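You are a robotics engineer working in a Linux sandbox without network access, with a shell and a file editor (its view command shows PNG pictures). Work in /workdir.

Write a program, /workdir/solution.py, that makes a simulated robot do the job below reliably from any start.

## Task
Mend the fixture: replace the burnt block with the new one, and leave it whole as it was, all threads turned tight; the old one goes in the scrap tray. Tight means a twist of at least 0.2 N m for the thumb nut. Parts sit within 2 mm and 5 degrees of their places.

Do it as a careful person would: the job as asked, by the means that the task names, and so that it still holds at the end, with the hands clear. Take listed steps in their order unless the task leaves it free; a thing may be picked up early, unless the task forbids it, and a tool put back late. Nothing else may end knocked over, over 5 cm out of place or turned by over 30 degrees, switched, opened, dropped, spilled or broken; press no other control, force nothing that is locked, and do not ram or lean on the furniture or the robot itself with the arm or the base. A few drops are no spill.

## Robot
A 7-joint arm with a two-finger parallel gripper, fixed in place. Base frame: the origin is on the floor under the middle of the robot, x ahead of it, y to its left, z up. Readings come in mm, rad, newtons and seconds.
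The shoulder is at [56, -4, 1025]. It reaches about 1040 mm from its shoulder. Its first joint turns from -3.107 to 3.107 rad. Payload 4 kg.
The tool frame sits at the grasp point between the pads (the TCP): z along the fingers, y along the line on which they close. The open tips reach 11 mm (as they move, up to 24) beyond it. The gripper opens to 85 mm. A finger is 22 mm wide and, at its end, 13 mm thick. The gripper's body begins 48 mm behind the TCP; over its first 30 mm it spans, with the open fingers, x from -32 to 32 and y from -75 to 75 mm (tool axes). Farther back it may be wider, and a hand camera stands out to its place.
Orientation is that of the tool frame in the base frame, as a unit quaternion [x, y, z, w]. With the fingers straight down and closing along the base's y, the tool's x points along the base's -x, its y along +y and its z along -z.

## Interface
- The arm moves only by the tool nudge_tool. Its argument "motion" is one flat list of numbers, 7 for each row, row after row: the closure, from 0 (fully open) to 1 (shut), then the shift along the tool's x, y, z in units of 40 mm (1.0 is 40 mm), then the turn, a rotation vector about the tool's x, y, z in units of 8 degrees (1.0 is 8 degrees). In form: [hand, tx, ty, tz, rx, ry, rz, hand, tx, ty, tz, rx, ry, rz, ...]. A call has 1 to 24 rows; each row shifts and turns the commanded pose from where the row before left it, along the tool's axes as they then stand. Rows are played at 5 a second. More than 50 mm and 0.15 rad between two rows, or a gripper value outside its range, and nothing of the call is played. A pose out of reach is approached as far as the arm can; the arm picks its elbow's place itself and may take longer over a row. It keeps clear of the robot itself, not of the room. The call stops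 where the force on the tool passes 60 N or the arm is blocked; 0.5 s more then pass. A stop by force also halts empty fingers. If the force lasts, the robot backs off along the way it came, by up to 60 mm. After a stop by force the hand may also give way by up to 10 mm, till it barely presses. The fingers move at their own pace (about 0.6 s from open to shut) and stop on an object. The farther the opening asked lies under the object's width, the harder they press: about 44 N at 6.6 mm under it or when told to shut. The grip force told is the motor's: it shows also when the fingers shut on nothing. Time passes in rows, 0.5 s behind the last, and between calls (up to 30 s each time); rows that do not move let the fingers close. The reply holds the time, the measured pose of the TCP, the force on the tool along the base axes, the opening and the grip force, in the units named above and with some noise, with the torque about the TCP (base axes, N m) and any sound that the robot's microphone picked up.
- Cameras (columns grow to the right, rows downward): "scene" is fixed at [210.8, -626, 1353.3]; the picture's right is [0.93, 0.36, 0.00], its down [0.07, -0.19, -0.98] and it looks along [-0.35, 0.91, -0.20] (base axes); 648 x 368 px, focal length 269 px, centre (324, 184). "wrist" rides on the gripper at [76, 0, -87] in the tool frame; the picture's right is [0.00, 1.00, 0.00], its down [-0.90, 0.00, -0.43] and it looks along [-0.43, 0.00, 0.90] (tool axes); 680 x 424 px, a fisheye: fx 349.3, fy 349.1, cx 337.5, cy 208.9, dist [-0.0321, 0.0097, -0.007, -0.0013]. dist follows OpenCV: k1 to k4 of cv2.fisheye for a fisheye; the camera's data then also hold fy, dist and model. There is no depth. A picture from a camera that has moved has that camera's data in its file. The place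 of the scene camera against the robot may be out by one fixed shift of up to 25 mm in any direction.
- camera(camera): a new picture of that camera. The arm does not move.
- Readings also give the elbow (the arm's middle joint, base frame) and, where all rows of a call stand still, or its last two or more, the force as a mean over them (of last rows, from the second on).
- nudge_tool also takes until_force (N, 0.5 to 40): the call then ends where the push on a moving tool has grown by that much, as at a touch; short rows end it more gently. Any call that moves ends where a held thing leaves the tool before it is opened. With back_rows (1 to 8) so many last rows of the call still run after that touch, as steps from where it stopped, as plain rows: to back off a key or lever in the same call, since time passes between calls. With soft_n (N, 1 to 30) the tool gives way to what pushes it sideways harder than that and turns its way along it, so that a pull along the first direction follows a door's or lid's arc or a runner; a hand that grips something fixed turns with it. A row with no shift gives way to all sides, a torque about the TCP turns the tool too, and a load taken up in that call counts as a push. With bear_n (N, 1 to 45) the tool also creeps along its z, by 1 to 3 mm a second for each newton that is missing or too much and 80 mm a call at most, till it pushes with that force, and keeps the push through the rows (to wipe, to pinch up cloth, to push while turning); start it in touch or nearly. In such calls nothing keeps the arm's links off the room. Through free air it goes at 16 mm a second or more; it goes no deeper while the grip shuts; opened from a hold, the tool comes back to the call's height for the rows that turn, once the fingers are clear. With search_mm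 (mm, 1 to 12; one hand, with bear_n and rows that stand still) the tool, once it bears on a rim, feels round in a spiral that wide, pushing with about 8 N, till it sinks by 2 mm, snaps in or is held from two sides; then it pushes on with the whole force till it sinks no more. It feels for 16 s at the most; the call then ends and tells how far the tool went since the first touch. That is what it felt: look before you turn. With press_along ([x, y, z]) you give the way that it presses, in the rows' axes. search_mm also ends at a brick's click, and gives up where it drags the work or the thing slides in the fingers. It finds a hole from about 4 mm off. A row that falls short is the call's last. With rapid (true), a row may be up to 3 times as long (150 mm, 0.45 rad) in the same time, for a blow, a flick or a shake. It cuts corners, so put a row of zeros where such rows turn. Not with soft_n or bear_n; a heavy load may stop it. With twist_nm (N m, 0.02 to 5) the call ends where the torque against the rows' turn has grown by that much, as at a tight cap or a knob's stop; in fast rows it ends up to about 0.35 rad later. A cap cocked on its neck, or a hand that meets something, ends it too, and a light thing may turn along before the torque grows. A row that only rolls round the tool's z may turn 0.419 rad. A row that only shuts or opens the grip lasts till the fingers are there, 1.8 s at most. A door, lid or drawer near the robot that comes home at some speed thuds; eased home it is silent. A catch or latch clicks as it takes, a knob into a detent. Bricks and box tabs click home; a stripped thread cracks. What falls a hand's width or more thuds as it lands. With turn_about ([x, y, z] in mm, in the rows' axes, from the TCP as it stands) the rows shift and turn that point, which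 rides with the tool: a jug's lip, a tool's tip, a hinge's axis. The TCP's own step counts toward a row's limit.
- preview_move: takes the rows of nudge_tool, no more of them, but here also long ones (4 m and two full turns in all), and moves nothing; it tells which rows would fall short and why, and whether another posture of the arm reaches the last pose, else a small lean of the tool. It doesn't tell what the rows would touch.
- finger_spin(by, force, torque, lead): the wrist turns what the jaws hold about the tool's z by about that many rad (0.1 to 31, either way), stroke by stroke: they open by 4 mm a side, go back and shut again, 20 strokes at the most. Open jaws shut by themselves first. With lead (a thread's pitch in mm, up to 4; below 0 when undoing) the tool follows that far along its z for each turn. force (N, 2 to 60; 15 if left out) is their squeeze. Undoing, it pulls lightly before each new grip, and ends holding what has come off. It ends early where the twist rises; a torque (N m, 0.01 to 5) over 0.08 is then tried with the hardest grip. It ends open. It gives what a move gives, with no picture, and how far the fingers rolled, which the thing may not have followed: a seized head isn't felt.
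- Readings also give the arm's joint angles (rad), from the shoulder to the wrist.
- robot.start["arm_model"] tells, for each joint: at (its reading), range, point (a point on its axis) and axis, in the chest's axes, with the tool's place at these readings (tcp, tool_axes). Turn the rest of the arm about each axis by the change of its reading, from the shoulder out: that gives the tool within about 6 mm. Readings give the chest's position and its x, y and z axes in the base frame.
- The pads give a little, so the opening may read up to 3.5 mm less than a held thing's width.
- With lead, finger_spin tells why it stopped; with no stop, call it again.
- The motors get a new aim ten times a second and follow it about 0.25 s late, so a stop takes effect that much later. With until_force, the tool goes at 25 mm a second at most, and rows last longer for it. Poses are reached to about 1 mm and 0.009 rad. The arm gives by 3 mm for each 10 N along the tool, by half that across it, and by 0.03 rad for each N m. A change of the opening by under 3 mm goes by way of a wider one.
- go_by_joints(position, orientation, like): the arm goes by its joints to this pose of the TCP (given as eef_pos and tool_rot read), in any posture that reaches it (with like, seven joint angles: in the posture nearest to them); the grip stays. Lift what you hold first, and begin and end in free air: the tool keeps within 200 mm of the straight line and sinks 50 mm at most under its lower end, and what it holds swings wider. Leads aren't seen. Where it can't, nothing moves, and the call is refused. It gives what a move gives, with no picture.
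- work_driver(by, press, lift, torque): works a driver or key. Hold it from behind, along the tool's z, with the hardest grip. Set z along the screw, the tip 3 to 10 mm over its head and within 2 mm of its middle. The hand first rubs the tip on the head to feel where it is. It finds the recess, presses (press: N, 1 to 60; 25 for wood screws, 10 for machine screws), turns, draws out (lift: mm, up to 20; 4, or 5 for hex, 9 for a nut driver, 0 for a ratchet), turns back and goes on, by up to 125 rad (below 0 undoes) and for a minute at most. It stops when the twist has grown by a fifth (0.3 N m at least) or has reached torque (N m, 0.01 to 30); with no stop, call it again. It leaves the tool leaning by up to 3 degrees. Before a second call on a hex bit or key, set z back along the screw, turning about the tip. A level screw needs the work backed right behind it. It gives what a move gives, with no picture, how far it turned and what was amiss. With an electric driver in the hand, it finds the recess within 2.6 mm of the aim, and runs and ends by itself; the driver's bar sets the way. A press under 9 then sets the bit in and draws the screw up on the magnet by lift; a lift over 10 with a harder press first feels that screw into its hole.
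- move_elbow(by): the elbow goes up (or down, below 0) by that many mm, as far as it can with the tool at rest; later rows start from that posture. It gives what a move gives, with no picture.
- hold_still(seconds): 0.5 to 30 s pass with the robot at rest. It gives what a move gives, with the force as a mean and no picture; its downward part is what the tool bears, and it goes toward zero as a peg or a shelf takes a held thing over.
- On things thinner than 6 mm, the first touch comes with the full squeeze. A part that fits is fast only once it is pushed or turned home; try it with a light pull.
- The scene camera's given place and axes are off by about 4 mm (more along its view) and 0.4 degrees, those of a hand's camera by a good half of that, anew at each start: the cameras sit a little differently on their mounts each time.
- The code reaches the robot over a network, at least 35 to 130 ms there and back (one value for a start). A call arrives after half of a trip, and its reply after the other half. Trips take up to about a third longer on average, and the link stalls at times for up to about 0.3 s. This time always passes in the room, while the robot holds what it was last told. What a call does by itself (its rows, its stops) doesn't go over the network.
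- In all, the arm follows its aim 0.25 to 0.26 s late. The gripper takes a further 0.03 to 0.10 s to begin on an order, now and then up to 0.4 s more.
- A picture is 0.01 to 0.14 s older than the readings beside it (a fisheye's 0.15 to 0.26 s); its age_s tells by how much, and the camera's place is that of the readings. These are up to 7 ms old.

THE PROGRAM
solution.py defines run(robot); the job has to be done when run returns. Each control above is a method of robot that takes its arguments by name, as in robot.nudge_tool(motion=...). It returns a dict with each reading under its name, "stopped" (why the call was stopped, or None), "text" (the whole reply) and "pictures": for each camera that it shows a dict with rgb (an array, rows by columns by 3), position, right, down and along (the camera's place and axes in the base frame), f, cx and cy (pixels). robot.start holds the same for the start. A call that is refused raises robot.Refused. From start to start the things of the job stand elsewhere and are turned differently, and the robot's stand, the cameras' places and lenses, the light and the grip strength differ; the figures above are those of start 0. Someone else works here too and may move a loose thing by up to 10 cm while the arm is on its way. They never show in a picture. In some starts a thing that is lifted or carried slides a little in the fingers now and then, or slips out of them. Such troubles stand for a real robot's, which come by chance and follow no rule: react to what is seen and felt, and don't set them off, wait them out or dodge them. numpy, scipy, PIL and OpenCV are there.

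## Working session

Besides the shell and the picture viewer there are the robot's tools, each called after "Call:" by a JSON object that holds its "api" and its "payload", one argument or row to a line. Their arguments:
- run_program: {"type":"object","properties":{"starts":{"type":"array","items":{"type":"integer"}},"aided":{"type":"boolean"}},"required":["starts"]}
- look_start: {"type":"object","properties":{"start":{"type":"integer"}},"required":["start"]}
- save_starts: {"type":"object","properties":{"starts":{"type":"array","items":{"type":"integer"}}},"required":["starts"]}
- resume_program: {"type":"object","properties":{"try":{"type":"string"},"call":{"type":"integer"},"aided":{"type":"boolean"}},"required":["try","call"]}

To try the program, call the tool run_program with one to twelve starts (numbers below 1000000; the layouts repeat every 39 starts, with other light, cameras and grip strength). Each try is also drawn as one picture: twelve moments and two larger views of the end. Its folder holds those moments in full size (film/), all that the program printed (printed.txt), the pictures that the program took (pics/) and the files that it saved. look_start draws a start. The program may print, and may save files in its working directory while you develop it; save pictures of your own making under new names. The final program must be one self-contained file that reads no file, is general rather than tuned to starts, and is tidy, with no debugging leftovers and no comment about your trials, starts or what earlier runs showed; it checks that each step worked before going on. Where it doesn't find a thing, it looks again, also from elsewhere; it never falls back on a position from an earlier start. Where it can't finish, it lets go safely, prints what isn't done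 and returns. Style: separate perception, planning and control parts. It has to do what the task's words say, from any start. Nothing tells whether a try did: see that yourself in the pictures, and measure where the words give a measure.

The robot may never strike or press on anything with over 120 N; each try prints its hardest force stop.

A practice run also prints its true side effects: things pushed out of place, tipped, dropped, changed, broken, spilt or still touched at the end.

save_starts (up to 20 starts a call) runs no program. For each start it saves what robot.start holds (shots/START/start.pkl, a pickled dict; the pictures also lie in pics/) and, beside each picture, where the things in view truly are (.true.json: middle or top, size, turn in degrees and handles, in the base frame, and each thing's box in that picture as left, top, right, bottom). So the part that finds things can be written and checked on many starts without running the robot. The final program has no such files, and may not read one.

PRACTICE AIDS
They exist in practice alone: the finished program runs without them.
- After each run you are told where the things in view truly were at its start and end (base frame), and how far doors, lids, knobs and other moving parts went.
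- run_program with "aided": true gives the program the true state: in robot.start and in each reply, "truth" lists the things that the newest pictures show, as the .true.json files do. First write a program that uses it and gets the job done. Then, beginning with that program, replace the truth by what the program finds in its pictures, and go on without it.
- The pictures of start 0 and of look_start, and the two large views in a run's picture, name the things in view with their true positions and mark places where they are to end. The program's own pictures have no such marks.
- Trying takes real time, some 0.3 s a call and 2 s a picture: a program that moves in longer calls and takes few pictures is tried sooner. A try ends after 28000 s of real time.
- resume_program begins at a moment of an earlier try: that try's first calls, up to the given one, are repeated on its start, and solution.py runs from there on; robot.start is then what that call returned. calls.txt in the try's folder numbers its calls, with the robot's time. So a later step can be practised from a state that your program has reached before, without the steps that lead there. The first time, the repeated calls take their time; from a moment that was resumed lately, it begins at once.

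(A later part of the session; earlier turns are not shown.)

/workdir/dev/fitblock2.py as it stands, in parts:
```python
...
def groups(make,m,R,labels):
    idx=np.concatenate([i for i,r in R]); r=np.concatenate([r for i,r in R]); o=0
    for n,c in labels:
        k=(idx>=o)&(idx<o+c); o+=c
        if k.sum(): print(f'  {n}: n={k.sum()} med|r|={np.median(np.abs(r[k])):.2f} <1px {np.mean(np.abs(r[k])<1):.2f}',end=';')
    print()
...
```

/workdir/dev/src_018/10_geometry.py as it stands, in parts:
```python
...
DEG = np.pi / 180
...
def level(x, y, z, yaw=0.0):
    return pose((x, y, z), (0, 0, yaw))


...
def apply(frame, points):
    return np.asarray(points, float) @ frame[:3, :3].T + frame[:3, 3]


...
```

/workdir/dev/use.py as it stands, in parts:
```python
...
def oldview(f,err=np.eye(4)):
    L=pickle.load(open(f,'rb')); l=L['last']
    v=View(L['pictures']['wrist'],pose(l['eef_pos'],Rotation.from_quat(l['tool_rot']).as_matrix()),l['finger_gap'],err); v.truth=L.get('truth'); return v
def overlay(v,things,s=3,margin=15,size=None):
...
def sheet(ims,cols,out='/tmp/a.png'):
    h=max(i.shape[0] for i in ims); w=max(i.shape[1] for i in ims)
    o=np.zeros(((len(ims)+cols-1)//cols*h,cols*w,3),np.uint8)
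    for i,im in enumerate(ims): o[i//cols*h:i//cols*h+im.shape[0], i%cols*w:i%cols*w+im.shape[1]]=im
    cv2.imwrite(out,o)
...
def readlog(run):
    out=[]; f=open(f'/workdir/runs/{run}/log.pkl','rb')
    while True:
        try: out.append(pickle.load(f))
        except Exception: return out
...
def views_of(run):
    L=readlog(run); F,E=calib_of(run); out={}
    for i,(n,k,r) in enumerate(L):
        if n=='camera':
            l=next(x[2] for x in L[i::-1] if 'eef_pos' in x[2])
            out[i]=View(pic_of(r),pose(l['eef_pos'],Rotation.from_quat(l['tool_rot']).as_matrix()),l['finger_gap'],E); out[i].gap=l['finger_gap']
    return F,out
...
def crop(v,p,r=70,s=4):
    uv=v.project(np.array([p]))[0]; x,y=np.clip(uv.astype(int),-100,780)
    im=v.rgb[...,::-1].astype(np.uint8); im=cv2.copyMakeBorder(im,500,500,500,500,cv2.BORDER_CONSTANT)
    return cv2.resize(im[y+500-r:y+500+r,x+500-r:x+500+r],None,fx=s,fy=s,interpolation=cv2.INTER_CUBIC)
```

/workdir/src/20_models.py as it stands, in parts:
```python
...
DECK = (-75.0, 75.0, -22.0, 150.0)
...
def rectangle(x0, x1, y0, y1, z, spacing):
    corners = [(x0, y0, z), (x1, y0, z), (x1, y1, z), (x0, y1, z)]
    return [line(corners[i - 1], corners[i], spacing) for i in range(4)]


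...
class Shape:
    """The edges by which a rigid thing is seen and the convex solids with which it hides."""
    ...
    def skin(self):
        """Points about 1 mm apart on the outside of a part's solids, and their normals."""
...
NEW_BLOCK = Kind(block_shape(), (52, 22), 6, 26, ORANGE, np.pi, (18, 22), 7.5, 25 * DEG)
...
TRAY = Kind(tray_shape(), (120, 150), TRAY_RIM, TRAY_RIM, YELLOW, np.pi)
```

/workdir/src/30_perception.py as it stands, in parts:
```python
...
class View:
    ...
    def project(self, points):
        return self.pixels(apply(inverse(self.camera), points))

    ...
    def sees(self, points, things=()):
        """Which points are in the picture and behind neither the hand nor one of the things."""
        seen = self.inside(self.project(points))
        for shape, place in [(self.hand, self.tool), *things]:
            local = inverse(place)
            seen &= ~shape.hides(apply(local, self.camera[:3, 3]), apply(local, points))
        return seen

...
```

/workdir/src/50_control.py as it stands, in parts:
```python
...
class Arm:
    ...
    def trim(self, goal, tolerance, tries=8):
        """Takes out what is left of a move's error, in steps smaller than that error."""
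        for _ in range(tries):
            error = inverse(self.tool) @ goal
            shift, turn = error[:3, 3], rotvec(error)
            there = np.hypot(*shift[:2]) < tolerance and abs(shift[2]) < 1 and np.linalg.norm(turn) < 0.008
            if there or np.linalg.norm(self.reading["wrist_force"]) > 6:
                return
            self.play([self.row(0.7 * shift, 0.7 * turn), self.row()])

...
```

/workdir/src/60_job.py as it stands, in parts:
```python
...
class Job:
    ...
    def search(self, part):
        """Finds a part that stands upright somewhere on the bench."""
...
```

```bash
cd /workdir; for s in 40 47 55; do echo == $s; grep -v "^\[[0-9]*\] \(grip\|hover\|lowered\|calibrated\|pinches\)" runs/019_start$s/notes.txt | sed 's/np.float64//g; s/ t: .*//' | cut -c1-210 | head -48; done
```

```text
== 40
[33] spot new block [(0.96, '(126.8,123.4,-35.0 yaw 111.3 tilt 0.0 ends -0)')]
[37] spot new block as expected 0.95 (127.0,123.2,-35.1 yaw 112.1 tilt 0.0 ends 0)
[40] pick new block (126.8,123.5,-4.0 yaw 112.4 tilt 179.9 ends 0) 17.90 45.60
[43] DROP new block (84.0,42.4,36.1 yaw 173.8 tilt 0.1 ends -0)
[61] lying [0. 0. 0. 0. 0. 0.] [(0.1, (0.0), 95), (0.3, (0.0), 79), (0.53, (0.0), 95), (0.13, (0.0), 74), (0.31, (0.0), 104), (0.13, (0.0), 50)]
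[61] examined new block (84.0,42.7,36.4 yaw 174.3 tilt 0.1 ends 0) False
[61] lying [1.64 1.62 1.53 1.46 1.46 1.44] [(0.58, (0.88), 168), (0.42, (0.88), 161), (0.33, (0.87), 128), (0.31, (0.82), 156), (0.33, (0.83), 156), (0.35, (0.83), 112)]
[61] examined new block (131.8,35.4,-0.0 yaw -157.3 tilt 0.0 ends 0) (183.0,37.7,-24.9 yaw 29.4 tilt 168.5 ends -11)
[61] pinch (166.9,29.1,-3.8 yaw -150.0 tilt 162.5 ends -17) 30.00
[74] pinched (166.8,29.6,-2.9 yaw -150.1 tilt 162.6 ends -17) 19.20 48.10 [0.5, -0.2, 2.7] ((-0.43696735538793874), (22.08577950053969), (5.753486878258762), (0.0021554936984722853))
[74] lay out (146.8,113.0,16.8 yaw -152.1 tilt 125.6 ends 44) (133.3,123.0,-6.2 yaw 66.3 tilt 100.1 ends -63)
[80] laid (134.0,122.7,-7.2 yaw 65.8 tilt 100.3 ends -62) [-0.3, -0.2, 1.3]
[82] MISHAP the new block had to be laid out first
[99] lying [1.96 1.95 1.94 1.94 1.93 1.9 ] [(0.91, (0.88), 1), (0.91, (0.88), 1), (0.92, (0.88), 1), (0.9, (0.86), 2), (0.91, (0.88), 1), (0.91, (0.86), 1)]
[99] examined new block (134.0,122.7,-7.2 yaw 65.8 tilt 100.3 ends -62) (114.2,114.7,-34.5 yaw -109.6 tilt 0.7 ends 0)
[108] pick new block (114.3,115.2,-3.9 yaw -19.6 tilt 179.6 ends 0) 21.80 47.60
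[122] spot new block as expected 0.98 (127.0,124.9,-35.0 yaw -68.8 tilt 0.0 ends -0)
[122] RECOVERED 0 194.40
[125] spot new block as expected 0.97 (127.1,124.8,-35.1 yaw -68.6 tilt 0.0 ends -0)
[129] pick new block (127.5,124.9,-3.9 yaw 111.0 tilt 180.0 ends 0) 18.00 44.20
[132] DROP new block (39.8,57.1,36.4 yaw -101.3 tilt 0.1 ends 0)
[150] lying [1.47 1.42 1.36 1.33 1.3  1.3 ] [(0.22, (0.88), 113), (0.15, (0.77), 36), (0.14, (0.72), 52), (0.15, (0.74), 41), (0.19, (0.83), 78), (0.2, (0.84), 75)]
[150] examined new block (39.0,56.9,36.1 yaw -101.2 tilt 0.2 ends 0) False
[150] lying [1.8  1.8  1.8  1.8  1.73 1.71] [(0.88, (0.92), 138), (0.88, (0.92), 138), (0.88, (0.92), 138), (0.88, (0.92), 138), (0.87, (0.95), 138), (0.46, (0.9), 139)]
[150] examined new block (-3.4,50.3,0.0 yaw 67.7 tilt 0.0 ends 0) (-9.3,39.2,23.4 yaw 92.2 tilt 138.3 ends 40)
[150] pinch (-12.2,51.7,48.2 yaw 81.5 tilt 162.5 ends -14) 30.00
[167] pinched (-12.5,51.9,47.9 yaw 81.5 tilt 162.3 ends -15) 21.90 46.20 [0.0, 0.5, 0.2] ((0.27454485517619975), (22.05878398727984), (8.110101196495586), (0.0025941073374332437))
[167] lay out (116.9,102.0,11.9 yaw 65.8 tilt 130.0 ends 50) (124.2,117.6,-9.9 yaw -113.7 tilt 74.4 ends 74)
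[173] laid (123.7,117.6,-6.4 yaw -113.1 tilt 74.2 ends 74) [-0.5, 0.7, 0.1]
[175] MISHAP the new block had to be laid out first
[194] lying [1.88 1.87 1.87 1.86 1.86 1.86] [(0.92, (0.92), 136), (0.93, (0.92), 136), (0.92, (0.91), 136), (0.93, (0.92), 136), (0.93, (0.91), 136), (0.93, (0.92), 136)]
[194] examined new block (123.7,117.6,-6.4 yaw -113.1 tilt 74.2 ends 74) (132.9,139.9,-12.4 yaw -114.4 tilt 135.8 ends -44)
[194] pinch (136.4,147.5,-5.3 yaw 64.3 tilt 161.5 ends -18) 30.09
[195] KEYS {'out of reach, approached as far as the arm can': 'row 11 (row 11: the arm is stretched; short by 17.0 mm and 0.07 rad)'}
[195] MISHAP the arm fell short of its aim
[210] lying [1.83 1.83 1.83 1.83 1.83 1.83] [(0.92, (0.92), 136), (0.93, (0.92), 136), (0.92, (0.92), 136), (0.92, (0.92), 136), (0.92, (0.92), 136), (0.93, (0.92), 136)]
[210] examined new block (132.9,139.9,-12.4 yaw -114.4 tilt 135.8 ends -44) (132.7,140.1,-12.2 yaw 65.5 tilt 135.9 ends 44)
[210] pinch (136.1,147.6,-5.8 yaw 65.6 tilt 161.1 ends -19) 30.00
[211] KEYS {'out of reach, approached as far as the arm can': 'row 11 (row 11: joint 4 at its end (1 is at the shoulder); short by 13.0 mm and 0.087 rad)'}
[211] MISHAP the arm fell short of its aim
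[227] lying [1.83 1.82 1.82 1.82 1.82 1.82] [(0.94, (0.92), 136), (0.94, (0.92), 136), (0.94, (0.92), 136), (0.94, (0.92), 136), (0.94, (0.92), 136), (0.94, (0.92), 136)]
[227] examined new block (132.7,140.1,-12.2 yaw 65.5 tilt 135.9 ends 44) (132.7,140.0,-12.4 yaw 65.7 tilt 136.0 ends 44)
[227] pinch (135.8,146.9,-6.2 yaw 65.2 tilt 161.0 ends -19) 30.12
[228] KEYS {'out of reach, approached as far as the arm can': 'row 11 (row 11: joint 4 at its end (1 is at the shoulder); short by 12.0 mm and 0.087 rad)'}
[228] MISHAP the arm fell short of its aim
[245] lying [1.85 1.85 1.85 1.85 1.85 1.85] [(0.94, (0.92), 136), (0.95, (0.92), 136), (0.95, (0.92), 136), (0.95, (0.92), 136), (0.94, (0.92), 136), (0.95, (0.92), 136)]
[245] examined new block (132.7,140.0,-12.4 yaw 65.7 tilt 136.0 ends 44) (132.7,140.0,-12.4 yaw 65.6 tilt 136.0 ends 44)
[245] pinch (136.2,147.7,-4.7 yaw 65.3 tilt 161.3 ends -19) 30.02
== 47
[31] spot new block [(0.85, '(151.0,131.9,-35.0 yaw 163.8 tilt 0.0 ends 0)')]
[35] spot new block as expected 0.97 (151.3,132.5,-35.0 yaw 164.0 tilt 0.0 ends -0)
[41] pick new block (151.6,132.4,-3.5 yaw 164.0 tilt 179.9 ends 0) 17.80 37.90
[44] DROP new block (77.5,29.8,33.7 yaw -162.5 tilt 0.2 ends -0)
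[62] lying [0. 0. 0. 0. 0. 0.] [(0.0, (0.0), 69), (0.29, (0.0), 89), (0.12, (0.0), 88), (0.07, (0.0), 87), (0.25, (0.0), 104), (0.12, (0.0), 77)]
[62] examined new block (77.8,29.9,34.0 yaw -162.5 tilt 0.2 ends -0) False
[78] lying [2.11 2.11 2.11 2.11 2.11 2.11] [(0.76, (0.9), 0), (0.77, (0.9), 0), (0.76, (0.9), 1), (0.77, (0.9), 1), (0.77, (0.9), 1), (0.76, (0.9), 1)]
[78] examined new block (172.3,-63.7,-35.0 yaw -172.5 tilt 0.0 ends 0) (172.3,-63.3,-34.6 yaw -173.7 tilt 0.3 ends -0)
[88] pick new block (172.2,-63.5,-2.5 yaw -173.5 tilt 179.5 ends -0) 18.10 36.70
[102] spot new block as expected 0.93 (152.1,131.8,-34.9 yaw 164.2 tilt 0.0 ends -0)
[102] RECOVERED 0 142.30
[105] spot new block as expected 0.93 (152.4,131.7,-34.8 yaw 163.9 tilt 0.1 ends -0)
[112] pick new block (152.4,131.5,-3.4 yaw 163.7 tilt 179.9 ends 0) 18.00 35.60
[115] DROP new block (51.7,52.4,35.9 yaw -143.7 tilt 0.4 ends -0)
[133] lying [1.47 1.47 1.46 1.46 1.45 1.44] [(0.15, (0.82), 137), (0.22, (0.85), 27), (0.22, (0.85), 28), (0.15, (0.7), 33), (0.2, (0.71), 27), (0.17, (0.76), 55)]
[133] examined new block (51.2,51.3,35.1 yaw -143.6 tilt 0.3 ends 0) False
[133] lying [1.5  1.49 1.49 1.48 1.48 1.48] [(0.26, (0.89), 150), (0.27, (0.9), 149), (0.23, (0.79), 17), (0.14, (0.82), 139), (0.15, (0.82), 140), (0.15, (0.8), 138)]
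[133] examined new block (39.5,77.8,-35.0 yaw -150.0 tilt 0.0 ends 0) False
[133] lying [1.46 1.46 1.46 1.46 1.46 1.45] [(0.16, (0.82), 134), (0.15, (0.79), 32), (0.17, (0.8), 136), (0.18, (0.72), 31), (0.16, (0.78), 142), (0.22, (0.7), 29)]
[133] examined new block (57.5,85.2,-35.0 yaw -157.5 tilt 0.0 ends 0) False
[133] lying [1.51 1.5  1.5  1.49 1.48 1.48] [(0.17, (0.82), 9), (0.26, (0.89), 149), (0.17, (0.81), 8), (0.26, (0.91), 143), (0.13, (0.82), 136), (0.13, (0.82), 139)]
[133] examined new block (23.6,76.7,0.0 yaw -150.0 tilt 0.0 ends 0) False
[133] lying [1.5  1.5  1.49 1.49 1.48 1.47] [(0.17, (0.81), 10), (0.18, (0.81), 10), (0.18, (0.81), 11), (0.28, (0.89), 150), (0.28, (0.88), 151), (0.13, (0.82), 139)]
[133] examined new block (5.6,75.7,0.0 yaw -172.5 tilt 0.0 ends 0) False
[150] lying [1.8  1.76 1.76 1.76 1.76 1.75] [(0.14, (0.84), 33), (0.23, (0.81), 169), (0.23, (0.81), 164), (0.24, (0.81), 164), (0.22, (0.86), 43), (0.24, (0.81), 167)]
[150] examined new block (18.3,76.4,0.0 yaw -150.0 tilt 0.0 ends 0) False
[150] lying [1.8  1.8  1.76 1.76 1.75 1.73] [(0.17, (0.82), 34), (0.16, (0.81), 32), (0.23, (0.8), 165), (0.24, (0.87), 38), (0.22, (0.89), 41), (0.15, (0.83), 21)]
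[150] examined new block (21.5,90.2,-35.0 yaw -150.0 tilt 0.0 ends 0) False
[150] lying [1.8  1.8  1.79 1.79 1.76 1.76] [(0.17, (0.83), 34), (0.17, (0.83), 33), (0.17, (0.8), 36), (0.16, (0.84), 31), (0.23, (0.81), 166), (0.23, (0.81), 165)]
[150] examined new block (5.6,70.0,-35.0 yaw 105.0 tilt 0.0 ends 0) False
[150] lying [1.8  1.8  1.8  1.8  1.76 1.76] [(0.18, (0.83), 34), (0.17, (0.83), 34), (0.14, (0.82), 33), (0.15, (0.83), 36), (0.23, (0.81), 167), (0.24, (0.87), 37)]
[150] examined new block (19.3,58.4,-35.0 yaw -150.0 tilt 0.0 ends 0) False
[150] lying [1.8  1.8  1.76 1.76 1.76 1.75] [(0.17, (0.84), 35), (0.17, (0.84), 36), (0.23, (0.81), 163), (0.26, (0.86), 36), (0.2, (0.81), 162), (0.2, (0.82), 156)]
[150] examined new block (36.3,64.7,-35.0 yaw -157.5 tilt 0.0 ends 0) False
[166] lying [1.37 1.37 1.36 1.33 1.32 1.32] [(0.03, (0.9), 138), (0.02, (0.91), 140), (0.06, (0.84), 15), (0.14, (0.86), 155), (0.12, (0.85), 158), (0.08, (0.88), 128)]
[166] examined new block (366.2,157.1,-35.0 yaw -165.0 tilt 0.0 ends 0) False
[166] lying [1.47 1.47 1.47 1.47 1.43 1.42] [(0.05, (0.85), 14), (0.07, (0.86), 15), (0.06, (0.86), 10), (0.18, (0.81), 15), (0.09, (0.87), 9), (0.05, (0.79), 16)]
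[166] examined new block (351.3,159.2,-0.0 yaw -157.5 tilt 0.0 ends 0) False
[166] lying [1.47 1.47 1.47 1.47 1.44 1.43] [(0.06, (0.86), 11), (0.07, (0.85), 16), (0.16, (0.83), 13), (0.07, (0.85), 15), (0.03, (0.92), 136), (0.04, (0.9), 136)]
[166] examined new block (342.8,144.4,-35.0 yaw -165.0 tilt 0.0 ends 0) False
[166] lying [1.49 1.47 1.47 1.47 1.47 1.46] [(0.2, (0.88), 178), (0.05, (0.86), 12), (0.05, (0.85), 12), (0.18, (0.81), 15), (0.17, (0.82), 13), (0.11, (0.85), 7)]
[166] examined new block (323.7,150.7,-35.0 yaw -165.0 tilt 0.0 ends 0) False
[166] lying [1.47 1.47 1.47 1.46 1.45 1.44] [(0.09, (0.85), 9), (0.13, (0.86), 163), (0.13, (0.9), 16), (0.16, (0.83), 14), (0.16, (0.88), 13), (0.18, (0.86), 9)]
[166] examined new block (314.2,139.0,-35.0 yaw -172.5 tilt 0.0 ends 0) False
[183] GAVE UP the new block was not found
== 55
[31] spot new block [(0.92, '(142.1,92.8,-35.0 yaw 57.8 tilt 0.0 ends 0)'), (0.35, '(305.3,230.6,-35.0 yaw 75.8 tilt 0.0 ends -0)')]
[35] spot new block as expected 0.81 (142.5,92.5,-34.9 yaw 57.8 tilt 0.0 ends -0)
[40] pick new block (142.1,92.4,-4.1 yaw -122.3 tilt 180.0 ends 0) 17.90 45.00
[43] DROP new block (83.2,52.9,36.3 yaw -53.6 tilt 0.3 ends -0)
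[62] lying [0. 0. 0. 0. 0. 0.] [(0.1, (0.0), 87), (0.15, (0.0), 109), (0.25, (0.0), 72), (0.28, (0.0), 74), (0.3, (0.0), 124), (0.25, (0.0), 49)]
[62] examined new block (82.8,52.3,35.4 yaw -53.2 tilt 0.2 ends -0) False
[62] lying [1.36 1.35 1.35 1.33 1.33 1.32] [(0.68, (0.85), 99), (0.68, (0.87), 99), (0.68, (0.87), 99), (0.54, (0.9), 88), (0.54, (0.91), 88), (0.22, (0.9), 78)]
[62] examined new block (98.7,40.6,-0.0 yaw 165.0 tilt 0.0 ends 0) (120.7,39.5,-23.0 yaw -21.8 tilt 98.6 ends 0)
[62] pinch (126.5,54.0,-1.9 yaw 68.2 tilt 157.9 ends -22) 60.07
[73] pinched (126.5,54.7,-1.0 yaw 68.4 tilt 157.8 ends -22) 51.90 43.30 [0.3, -1.2, 0.8] ((0.1549300660090953), (52.07884539869404), (7.500035305162099), (0.0039469040127489245))
[73] lay out (128.2,80.0,-7.8 yaw 43.1 tilt 130.0 ends 50) (139.9,90.8,-30.1 yaw -47.2 tilt 26.3 ends -0)
[79] laid (143.0,92.8,-13.3 yaw -47.4 tilt 27.5 ends -0) [0.9, -0.4, 0.2]
[81] MISHAP the new block had to be laid out first
[96] lying [1.31 1.27 1.26 1.25 1.25 1.24] [(0.73, (0.88), 98), (0.72, (0.91), 98), (0.38, (0.91), 94), (0.72, (0.91), 98), (0.37, (0.84), 94), (0.35, (0.85), 114)]
[96] examined new block (143.0,92.8,-13.3 yaw -47.4 tilt 27.5 ends -0) (149.7,98.6,-22.8 yaw 134.1 tilt 98.3 ends -1)
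[96] pinch (161.4,110.3,-0.3 yaw 43.9 tilt 156.7 ends -23) 60.00
[111] pinched (161.4,110.5,-0.2 yaw 43.7 tilt 156.6 ends -23) 52.10 42.10 [-0.5, 0.4, 1.0] ((0.05241653783222766), (52.06830005853989), (7.490185317514963), (0.002225786519059027))
[111] lay out (127.6,79.5,-7.8 yaw 42.4 tilt 130.0 ends 50) (140.0,90.9,-30.3 yaw 132.8 tilt 24.8 ends 0)
[117] laid (143.1,94.2,-12.8 yaw 132.7 tilt 25.8 ends 0) [2.9, -0.2, 1.5]
[119] MISHAP the new block had to be laid out first
[135] lying [2.04 2.04 2.04 2.04 2.04 2.04] [(0.89, (0.9), 0), (0.88, (0.9), 0), (0.89, (0.9), 0), (0.89, (0.9), 1), (0.89, (0.9), 0), (0.89, (0.9), 1)]
[135] examined new block (143.1,94.2,-12.8 yaw 132.7 tilt 25.8 ends 0) (142.7,89.1,-34.6 yaw 138.1 tilt 0.3 ends -0)
[140] pick new block (142.3,89.5,-3.3 yaw 138.2 tilt 179.8 ends 0) 18.00 44.60
[155] spot new block as expected 0.87 (141.8,93.9,-34.9 yaw 57.6 tilt 0.0 ends -0)
[155] RECOVERED 0 272.30
[158] spot new block as expected 0.83 (141.6,93.8,-34.8 yaw 57.5 tilt 0.1 ends -0)
[163] pick new block (142.1,93.8,-3.7 yaw 57.6 tilt 179.7 ends 0) 18.00 41.20
[166] DROP new block (49.7,30.5,34.1 yaw 157.1 tilt 0.1 ends 0)
[182] lying [1.92 1.92 1.91 1.91 1.91 1.91] [(0.81, (0.93), 21), (0.81, (0.93), 21), (0.82, (0.93), 21), (0.81, (0.93), 21), (0.81, (0.93), 21), (0.82, (0.93), 21)]
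[182] examined new block (50.2,30.9,34.6 yaw 157.1 tilt 0.4 ends 0) (50.3,24.2,11.4 yaw -7.7 tilt 20.7 ends 3)
[182] pinch (48.6,26.9,48.1 yaw 82.3 tilt 176.8 ends -0) 30.00
[190] pinched (48.7,27.0,48.9 yaw 82.3 tilt 176.8 ends -0) 21.90 43.00 [0.1, 1.1, 0.8] ((-0.04867558149669016), (22.0133784604649), (6.6748259723043795), (0.004064139224325518))
[190] lay out (142.2,92.9,6.3 yaw 72.8 tilt 180.0 ends 0) (141.4,90.6,-31.2 yaw -17.2 tilt 20.2 ends 0)
[195] laid (142.6,90.3,-30.6 yaw -17.2 tilt 20.0 ends 0) [0.3, 0.0, 0.9]
[197] MISHAP the new block had to be laid out first
[213] lying [2.06 2.06 2.06 2.05 2.05 2.05] [(0.87, (0.91), 1), (0.89, (0.9), 0), (0.89, (0.9), 1), (0.88, (0.91), 1), (0.88, (0.91), 1), (0.88, (0.9), 1)]
[213] examined new block (142.6,90.3,-30.6 yaw -17.2 tilt 20.0 ends 0) (142.1,91.6,-34.7 yaw -16.8 tilt 0.5 ends 0)
[220] pick new block (142.3,91.8,-3.4 yaw 163.3 tilt 179.6 ends -0) 18.20 44.00
[234] spot new block as expected 0.86 (142.2,93.2,-34.9 yaw 58.0 tilt 0.0 ends 0)
[234] RECOVERED 1 406.70
[237] spot new block as expected 0.83 (142.0,93.1,-34.8 yaw 58.1 tilt 0.1 ends 0)
[242] pick new block (142.1,92.9,-3.2 yaw -121.9 tilt 179.9 ends -0) 18.10 41.40
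[245] DROP new block (77.7,86.4,34.0 yaw -92.5 tilt 0.3 ends 0)
[262] lying [0. 0. 0. 0. 0. 0.] [(0.01, (0.0), 86), (0.0, (0.0), 69), (0.06, (0.0), 95), (0.0, (0.0), 87), (0.01, (0.0), 102), (0.01, (0.0), 77)]
[262] examined new block (77.6,86.7,34.2 yaw -92.3 tilt 0.1 ends -0) False
[262] lying [0.96 0.92 0.92 0.92 0.92 0.92] [(0.12, (0.78), 117), (0.1, (0.67), 61), (0.2, (0.7), 72), (0.2, (0.72), 72), (0.19, (0.71), 71), (0.13, (0.81), 129)]
[262] examined new block (9.7,80.4,0.0 yaw 75.0 tilt 0.0 ends 0) False
[262] lying [0.98 0.98 0.97 0.96 0.95 0.92] [(0.14, (0.64), 143), (0.14, (0.64), 142), (0.14, (0.65), 145), (0.17, (0.65), 145), (0.17, (0.65), 151), (0.17, (0.71), 132)]
```

```bash
cd /workdir; for s in 57 71; do echo == $s; grep -v "^\[[0-9]*\] \(grip\|hover\|lowered\|calibrated\|pinches\|lying\|spot\)" runs/019_start$s/notes.txt | sed 's/np.float64//g; s/ t: .*//' | cut -c1-170 | head -44; done; cat > /tmp/v.py <<'E'
exec(open('/workdir/dev/use.py').read())
L=readlog('019_start55')
for j in range(73,82):
    q=L[j][2]
    if 'eef_pos' in q: print('   ',j,L[j][0],len(L[j][1].get('motion',[]))//7,q['t'],q['eef_pos'],q['finger_gap'],q['wrist_force'],(q['stopped'] or '')[:90])
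ims=[]
for run,k0 in (('019_start47',133),('019_start71',62),('019_start55',96)):
    F,V=views_of(run); ks=[k for k in sorted(V) if k<=k0][-4:]
    ims+=[cv2.putText(cv2.resize(V[k].rgb[...,::-1].astype(np.uint8),None,fx=.75,fy=.75),str(k),(10,30),0,1,(0,255,0),2) for k in ks]
sheet(ims,4)
E
python3 /tmp/v.py
```

```text
== 57
[41] pick new block (178.1,-43.0,-3.9 yaw -159.6 tilt 179.8 ends 0) 18.00 40.00
[44] DROP new block (79.2,32.9,34.0 yaw 167.8 tilt 0.5 ends -0)
[60] examined new block (79.3,32.8,35.1 yaw 167.7 tilt 0.3 ends -0) False
[60] examined new block (112.2,23.4,-35.0 yaw -157.4 tilt 0.0 ends -0) (125.2,9.2,-12.1 yaw 138.3 tilt 136.1 ends 44)
[60] pinch (115.4,17.9,5.9 yaw 138.1 tilt 158.5 ends -21) 30.00
[70] pinched (115.3,18.1,5.8 yaw 138.5 tilt 158.6 ends -21) 22.40 43.70 [0.4, 0.6, -1.0] ((-0.0544591640380192), (22.151869577070897), (10.924724673179519), (0.0063493819
[70] lay out (194.1,-50.5,6.9 yaw 155.6 tilt 130.0 ends 50) (182.5,-45.3,-11.4 yaw -23.8 tilt 64.7 ends 65)
[76] laid (183.6,-45.1,-11.6 yaw -24.2 tilt 64.4 ends 64) [-0.7, -0.4, 0.9]
[78] MISHAP the new block had to be laid out first
[95] examined new block (183.6,-45.1,-11.6 yaw -24.2 tilt 64.4 ends 64) (190.4,-46.9,-34.7 yaw -24.1 tilt 0.0 ends 0)
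[104] pick new block (190.1,-46.6,-3.4 yaw -24.2 tilt 179.8 ends -0) 18.30 42.20
[118] RECOVERED 0 179.30
[129] pick new block (177.7,-41.3,-4.2 yaw 20.7 tilt 179.8 ends -0) 18.00 41.50
[132] DROP new block (46.5,39.8,32.7 yaw 82.8 tilt 0.2 ends 0)
[149] examined new block (45.8,39.2,33.1 yaw 82.9 tilt 0.4 ends 0) (46.8,38.0,10.9 yaw 84.1 tilt 8.8 ends -9)
[149] pinch (46.0,38.9,43.8 yaw 84.3 tilt 178.4 ends 0) 26.00
[160] pinched (46.6,38.5,44.3 yaw 84.1 tilt 178.3 ends 1) 17.80 44.80 [1.1, 0.2, 0.6] ((-0.681697841840105), (18.075741711535798), (9.371726038035867), (0.000675738893100
[160] lay out (177.7,-43.3,2.6 yaw 66.0 tilt 180.0 ends -0) (176.7,-43.8,-30.8 yaw 66.2 tilt 9.3 ends -9)
[165] laid (178.4,-41.4,-33.1 yaw 66.0 tilt 9.3 ends -9) [0.1, -0.1, 0.6]
[167] MISHAP the new block had to be laid out first
[181] examined new block (178.4,-41.4,-33.1 yaw 66.0 tilt 9.3 ends -9) (180.1,-39.4,-34.4 yaw -114.2 tilt 0.3 ends -0)
[190] pick new block (180.3,-39.5,-2.9 yaw -114.3 tilt 180.0 ends -0) 18.00 41.70
[204] RECOVERED 1 315.40
[215] pick new block (176.7,-43.4,-4.0 yaw -158.6 tilt 179.5 ends 0) 18.00 42.00
[218] DROP new block (76.5,40.0,34.2 yaw 122.0 tilt 0.3 ends -0)
[237] examined new block (77.6,40.4,34.2 yaw 122.0 tilt 0.3 ends -0) False
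[237] examined new block (121.1,16.1,0.0 yaw 112.6 tilt 0.0 ends 0) (146.2,0.8,-34.5 yaw 107.2 tilt 0.9 ends 0)
[240] MISHAP the fingers met something beside the new block
[254] examined new block (146.2,0.8,-34.5 yaw 107.2 tilt 0.9 ends 0) (146.3,1.0,-34.6 yaw -72.8 tilt 2.2 ends -0)
[257] MISHAP the fingers met something beside the new block
[271] examined new block (146.3,1.0,-34.6 yaw -72.8 tilt 2.2 ends -0) (146.2,0.8,-34.8 yaw -72.9 tilt 1.0 ends 0)
[275] MISHAP the fingers met something beside the new block
[289] examined new block (146.2,0.8,-34.8 yaw -72.9 tilt 1.0 ends 0) (146.2,0.8,-35.0 yaw -72.8 tilt 1.2 ends 0)
[294] MISHAP the fingers met something beside the new block
[310] examined new block (146.2,0.8,-35.0 yaw -72.8 tilt 1.2 ends 0) (146.3,0.8,-34.5 yaw -72.9 tilt 1.0 ends 0)
[314] MISHAP the fingers met something beside the new block
[328] examined new block (146.3,0.8,-34.5 yaw -72.9 tilt 1.0 ends 0) (146.1,0.9,-34.8 yaw -72.9 tilt 1.3 ends -0)
[334] pick new block (145.7,0.8,-4.2 yaw 17.0 tilt 180.0 ends 0) 22.00 45.50
[348] RECOVERED 2 532.40
[357] pick new block (176.3,-43.6,-3.6 yaw 20.9 tilt 179.8 ends 0) 18.20 41.30
[360] DROP new block (45.2,35.3,33.3 yaw -38.6 tilt 0.2 ends 0)
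[376] examined new block (44.8,35.4,33.6 yaw -38.7 tilt 0.1 ends 0) (42.5,37.9,16.9 yaw 150.2 tilt 76.1 ends -14)
[376] pinch (34.2,36.5,43.2 yaw -119.6 tilt 166.0 ends -1) 60.00
[388] pinched (34.1,36.6,43.3 yaw -119.4 tilt 166.0 ends -1) 51.80 43.70 [-0.2, -0.2, -0.3] ((-0.12919644675596587), (52.030019312032486), (8.37980232457719), (0.00350562
== 71
[37] MISHAP the arm fell short of its aim
[51] pick new block (-136.6,92.2,-3.6 yaw 130.6 tilt 172.0 ends 8) 18.00 40.40
[54] DROP new block (-80.2,68.4,35.3 yaw 63.7 tilt 0.4 ends 0)
[72] examined new block (-80.1,68.8,35.2 yaw 63.3 tilt 0.4 ends 0) False
[72] examined new block (-92.8,56.1,-35.0 yaw -142.3 tilt 0.0 ends 0) (-99.5,41.1,-21.2 yaw -141.4 tilt 101.6 ends -3)
[72] pinch (-113.1,56.5,-4.2 yaw 128.6 tilt 176.5 ends 0) 30.00
[83] pinched (-113.2,55.8,-3.5 yaw 128.6 tilt 176.6 ends 1) 21.80 41.20 [-0.2, 0.0, 0.1] ((0.4127702676901883), (52.003009862316844), (-1.0484928941029175), (0.0015370445
[83] MISHAP the new block is not between the fingers
[101] examined new block (-99.5,41.1,-21.2 yaw -141.4 tilt 101.6 ends -3) (-99.9,40.9,-20.4 yaw -134.8 tilt 102.9 ends -27)
[101] pinch (-121.4,49.2,0.2 yaw 135.6 tilt 155.9 ends 1) 30.50
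[102] KEYS {'out of reach, approached as far as the arm can': 'row 10 (row 10: joint 4 at its end (1 is at the shoulder); short by 6.0 mm and 0.035 rad)'}
[102] MISHAP the arm fell short of its aim
[120] examined new block (-99.9,40.9,-20.4 yaw -134.8 tilt 102.9 ends -27) False
[120] examined new block (-113.7,46.2,0.0 yaw 52.7 tilt 0.0 ends -0) False
[120] examined new block (-91.5,55.8,-35.0 yaw -142.3 tilt 0.0 ends 0) False
[120] examined new block (-120.0,33.4,-35.0 yaw -142.3 tilt 0.0 ends 0) False
[139] examined new block (222.3,131.6,-35.0 yaw -172.3 tilt 0.0 ends 0) False
[139] examined new block (202.1,134.7,-35.0 yaw -179.8 tilt 0.0 ends 0) False
[139] examined new block (202.2,119.9,-0.0 yaw -179.8 tilt 0.0 ends 0) False
[139] examined new block (243.5,121.0,-0.0 yaw -179.8 tilt 0.0 ends 0) False
[139] examined new block (187.3,130.4,-0.0 yaw -157.3 tilt 0.0 ends 0) False
[155] GAVE UP the new block was not found
    73 nudge_tool 1 126.3 [335.6, 482.6, 783.2] 51.9 [0.3, -1.2, 0.8] 
    74 nudge_tool 4 128.0 [335.4, 482.5, 793.0] 51.9 [-1.0, -0.1, 0.8] 
    75 nudge_tool 6 130.0 [335.0, 481.9, 870.8] 51.9 [0.1, -0.2, -0.2] 
    76 nudge_tool 3 131.3 [334.0, 482.1, 870.5] 51.9 [0.5, 0.6, 0.5] 
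    77 nudge_tool 9 133.7 [355.6, 499.9, 872.5] 51.9 [0.1, -0.7, 0.1] 
    78 nudge_tool 5 135.5 [358.6, 498.6, 794.0] 51.9 [8.5, 1.5, 9.4] 
    79 nudge_tool 13 136.3 [358.8, 498.5, 793.5] 51.9 [0.9, -0.4, 0.2] stopped in row 1: the force on the tool changed by as much as was asked; the commanded pos
    80 nudge_tool 1 137.3 [358.5, 498.7, 793.7] 61.0 [0.4, 0.2, -0.4] 
    81 nudge_tool 11 140.2 [328.7, 499.2, 819.9] 61.0 [0.1, -0.5, 0.1] 
```

View /tmp/a.png

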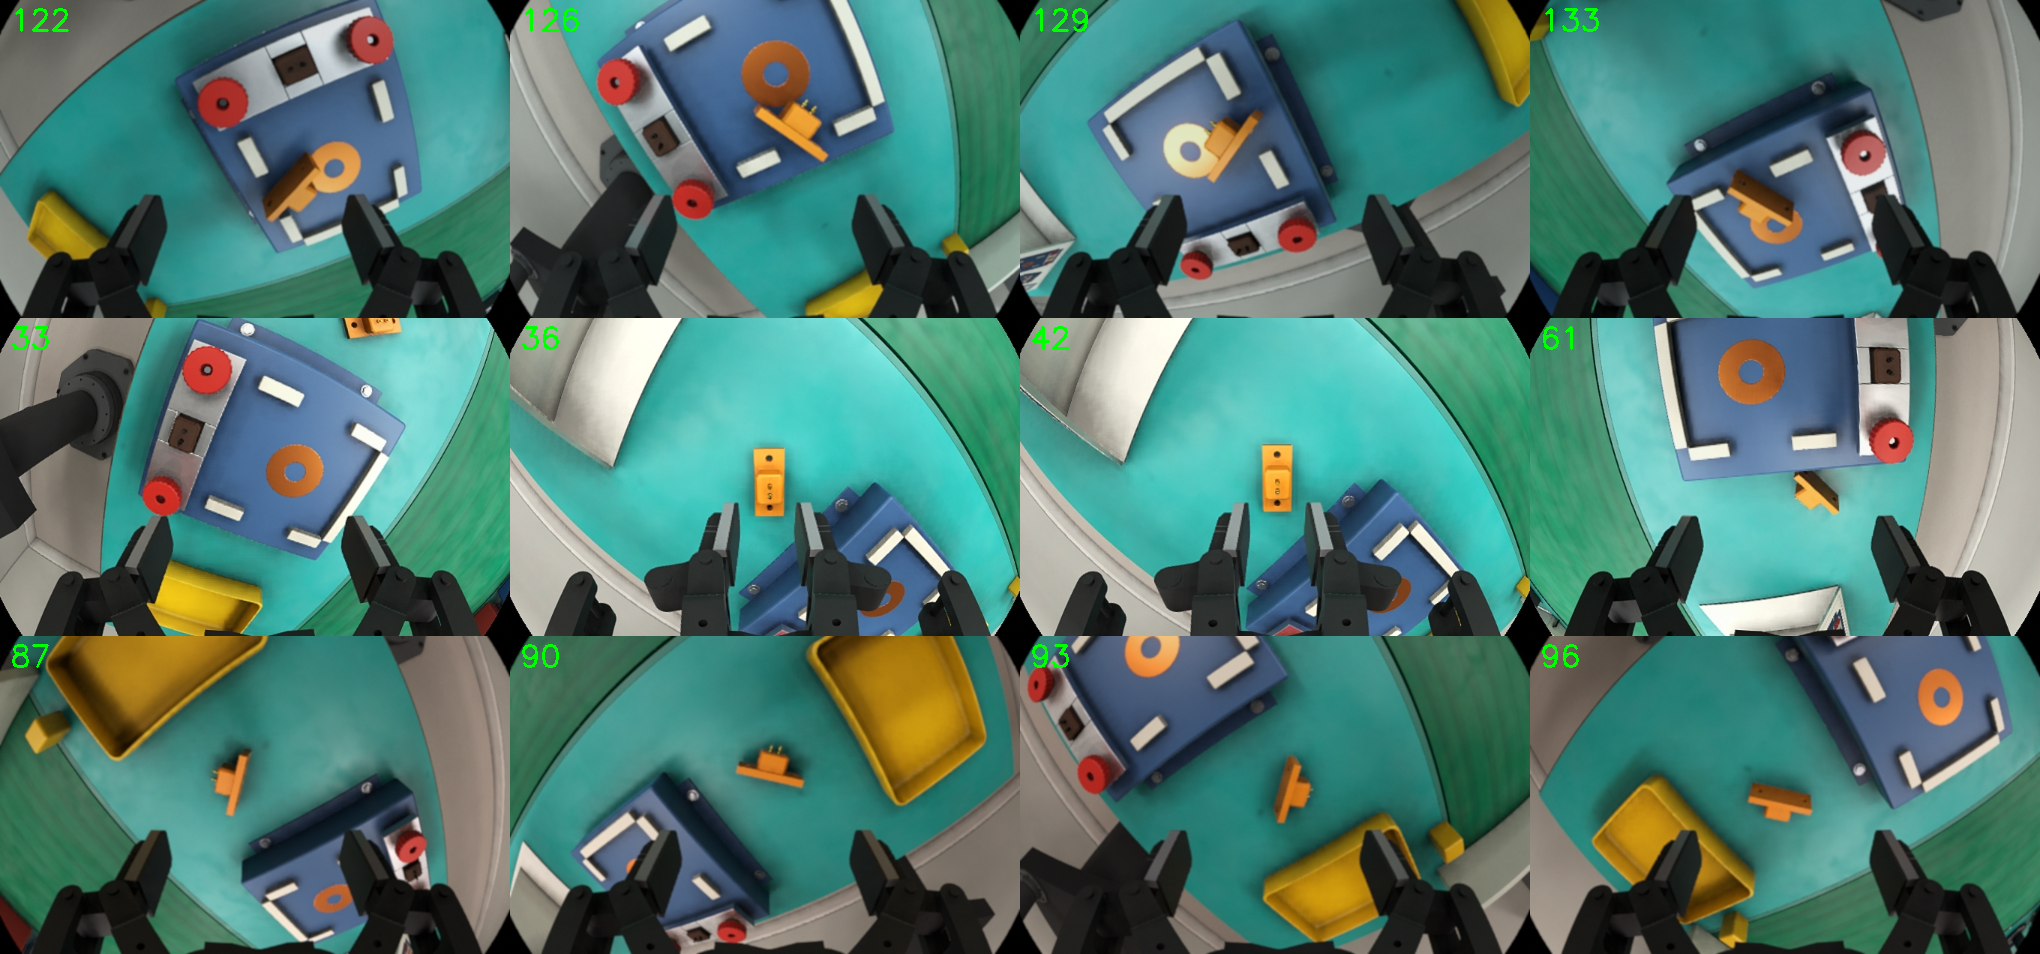

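```bash
cd /workdir; cat > /tmp/v.py <<'E'
exec(open('/workdir/dev/use.py').read())
L=readlog('019_start71')
for j in range(34,44):
    q=L[j][2]
    if 'eef_pos' in q: print('   ',j,L[j][0],len(L[j][1].get('motion',[]))//7,q['t'],q['eef_pos'],q['finger_gap'],q['wrist_force'],(q['stopped'] or '')[:90], q['text'][-200:] if j==37 else '')
print(L[37][1])
F,V=views_of('019_start71'); ks=[k for k in sorted(V) if k<=120][-4:]
ims=[crop(V[k],apply(F,(-100,45,-22)),60,4) for k in ks]
foot=Shape(rectangle(-95,-75,0,128,-31,3)+rectangle(75,95,0,128,-31,3)+rectangle(*DECK,0,3),[])
F,V=views_of('019_start55'); ks=[k for k in sorted(V) if k<=96][-4:]
ims+=[cv2.resize(overlay(V[k],[(foot,F)],2,10),(480,480)) for k in ks]
sheet(ims,4)
E
python3 /tmp/v.py
```

```text
    34 nudge_tool 8 41.9 [103.0, 766.5, 840.2] 28.5 [-0.2, 0.6, -0.4]  
    35 hold_still 0 42.9 [103.3, 766.3, 839.9] 28.5 [0.1, 0.7, -0.6]  
    37 nudge_tool 1 44.0 [107.3, 768.5, 813.1] 28.6 [-1.3, 0.4, 3.0]  031]
elbow: [93.1, 408.3, 1122.3]
joints allow a turn about the tool's z of: [2.967, -3.142]
chest position: [-0.0, -0.0, 1024.8]
chest axes: [[1.0, 0.0, 0.0], [0.0, 1.0, 0.0001], [0.0, -0.0001, 1.0]]
    38 hold_still 0 45.0 [106.9, 766.1, 808.3] 28.4 [-0.2, 0.2, -0.3]  
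    39 nudge_tool 3 46.2 [106.9, 763.2, 843.4] 28.4 [-0.2, 0.3, 0.0]  
    40 nudge_tool 1 47.0 [104.4, 764.1, 844.2] 28.4 [0.4, -0.3, -0.2]  
    41 hold_still 0 48.0 [104.6, 764.2, 844.6] 28.4 [-0.3, 0.4, -0.3]  
    43 nudge_tool 1 49.1 [106.0, 768.2, 810.4] 28.4 [1.3, 0.3, 2.2]  
{'motion': [0.6588235294117647, -0.15966388804090212, 0.0580231864262727, 0.839201184415335, 0.006233166593027403, -0.18700468718607688, -0.04085351498765183]}
```

View /tmp/a.png

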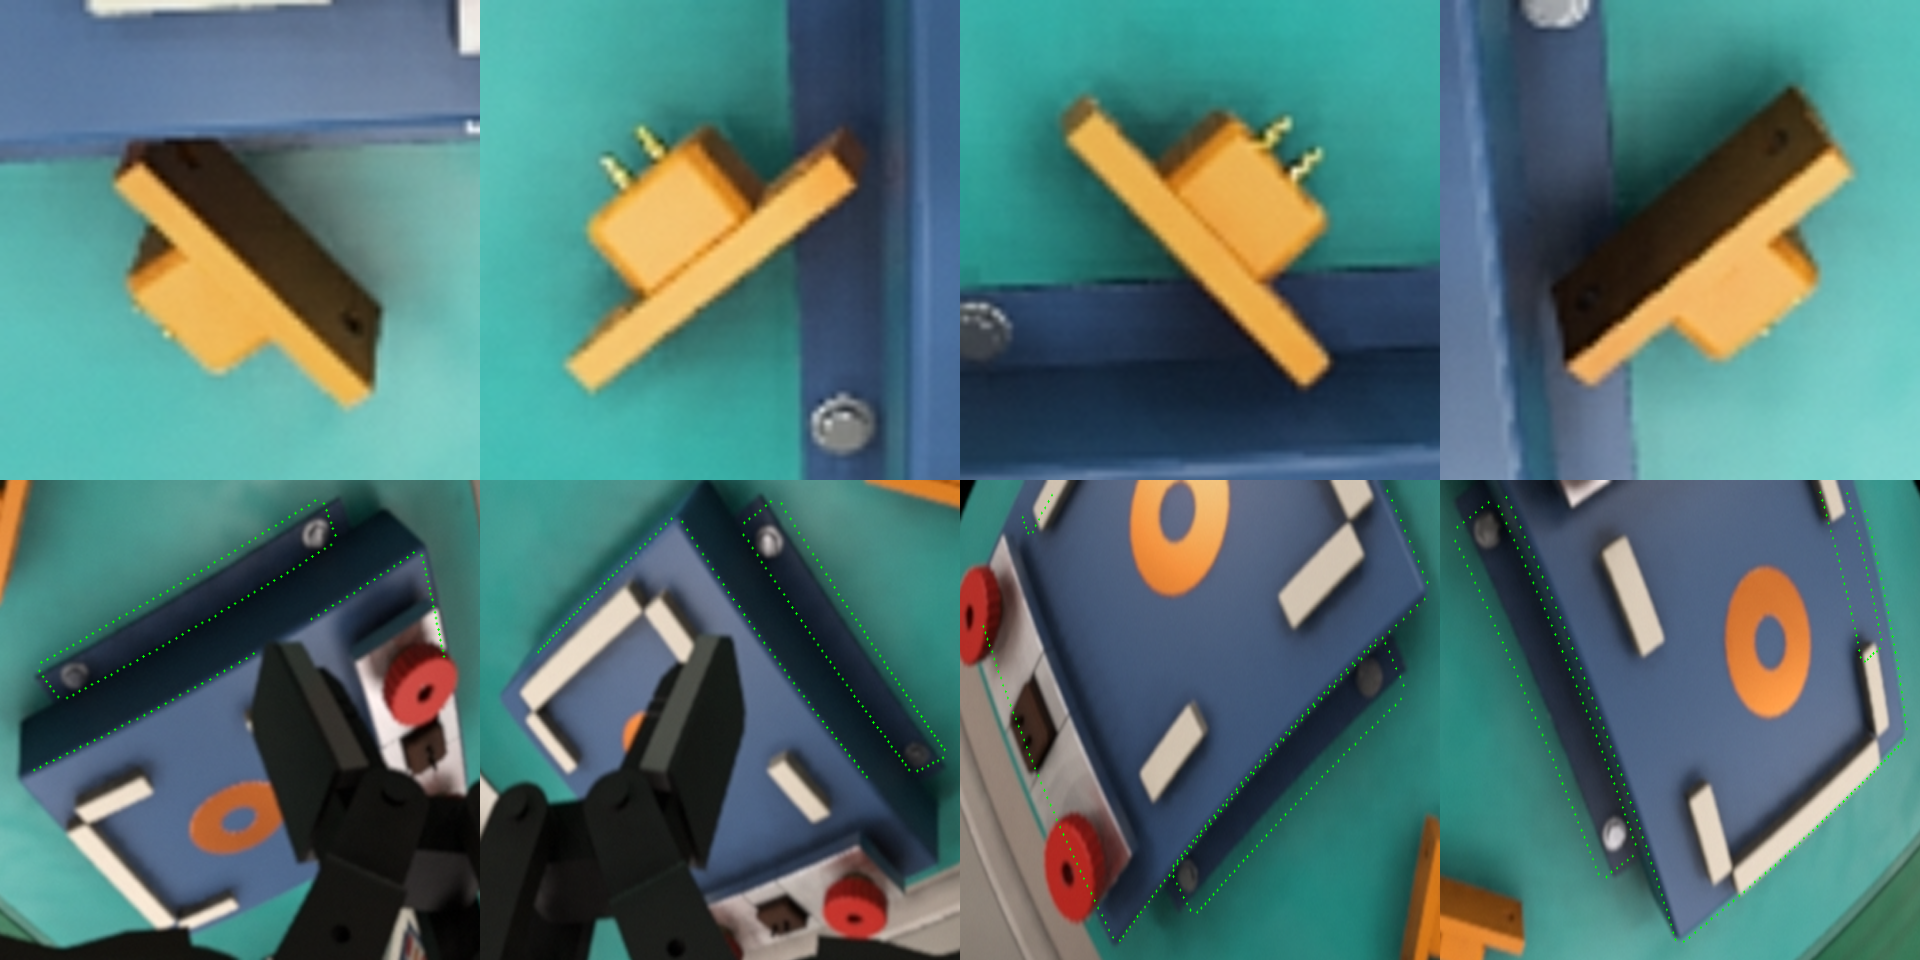

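```bash
cd /workdir; cat > /tmp/v.py <<'E'
exec(open('/workdir/dev/use.py').read())
for run in sorted(glob.glob('/workdir/runs/017_*')):
    run=run.split('/')[-1]; txt=open(f'/workdir/runs/{run}/notes.txt').read()
    m=re.search(r'\[(\d+)\] spot new block as expected [\d.]+ \((.*?),(.*?),(.*?) yaw (.*?) ',txt); t=re.search(r'\[(\d+)\] tray \((.*?),(.*?),(.*?) yaw (.*?) ',txt)
    if not m: continue
    F,V=views_of(run); out=run
    for mm,pts in ((m,NEW_BLOCK.skin*[.85,.8,.9]),(t,TRAY.skin[:0])):
        P=F@level(*map(float,mm.groups()[1:4]),float(mm[5])*DEG); v=V[int(mm[1])]
        if not len(pts): pts=np.array([(x,y,24) for x in range(-52,53,4) for y in range(-66,67,4)])
        p=apply(P,pts); p=p[v.sees(p)]; px=v.project(p).astype(int); h=v.hsv[px[:,1],px[:,0]]; h=h[(h[:,0]<90)&(h[:,1]>0.55)]
        out+=f"  hue {np.percentile(h[:,0],[3,50,97])} sat {np.percentile(h[:,1],[3,50])}"
    print(out)
E
python3 /tmp/v.py
```

```text
017_start48  hue [27.5  30.03 32.11] sat [0.75 0.81]  hue [41.75 44.93 47.74] sat [0.75 0.84]
017_start55  hue [25.44 27.89 29.91] sat [0.78 0.82]  hue [38.29 41.31 43.97] sat [0.77 0.87]
017_start56  hue [25.7  28.53 31.72] sat [0.78 0.83]  hue [39.1  42.49 45.29] sat [0.77 0.87]
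017_start57  hue [25.89 29.9  38.68] sat [0.75 0.82]  hue [39.71 45.2  58.16] sat [0.73 0.81]
017_start59  hue [26.87 30.3  32.99] sat [0.77 0.83]  hue [40.92 44.82 47.65] sat [0.75 0.85]
017_start66  hue [25.8  29.27 31.4 ] sat [0.74 0.8 ]  hue [39.51 43.9  46.66] sat [0.74 0.85]
017_start69  hue [27.07 29.19 31.06] sat [0.8  0.83]  hue [40.16 43.64 46.31] sat [0.74 0.84]
017_start70  hue [27.15 29.53 32.91] sat [0.79 0.86]  hue [39.45 43.75 46.26] sat [0.73 0.84]
017_start71  hue [30.33 35.03 37.9 ] sat [0.71 0.8 ]  hue [40.81 47.13 48.32] sat [0.74 0.84]
017_start75  hue [28.04 30.75 32.48] sat [0.81 0.86]  hue [42.25 45.61 48.13] sat [0.74 0.84]
017_start83  hue [27.77 30.54 33.01] sat [0.84 0.88]  hue [40.28 43.67 46.61] sat [0.79 0.87]
```

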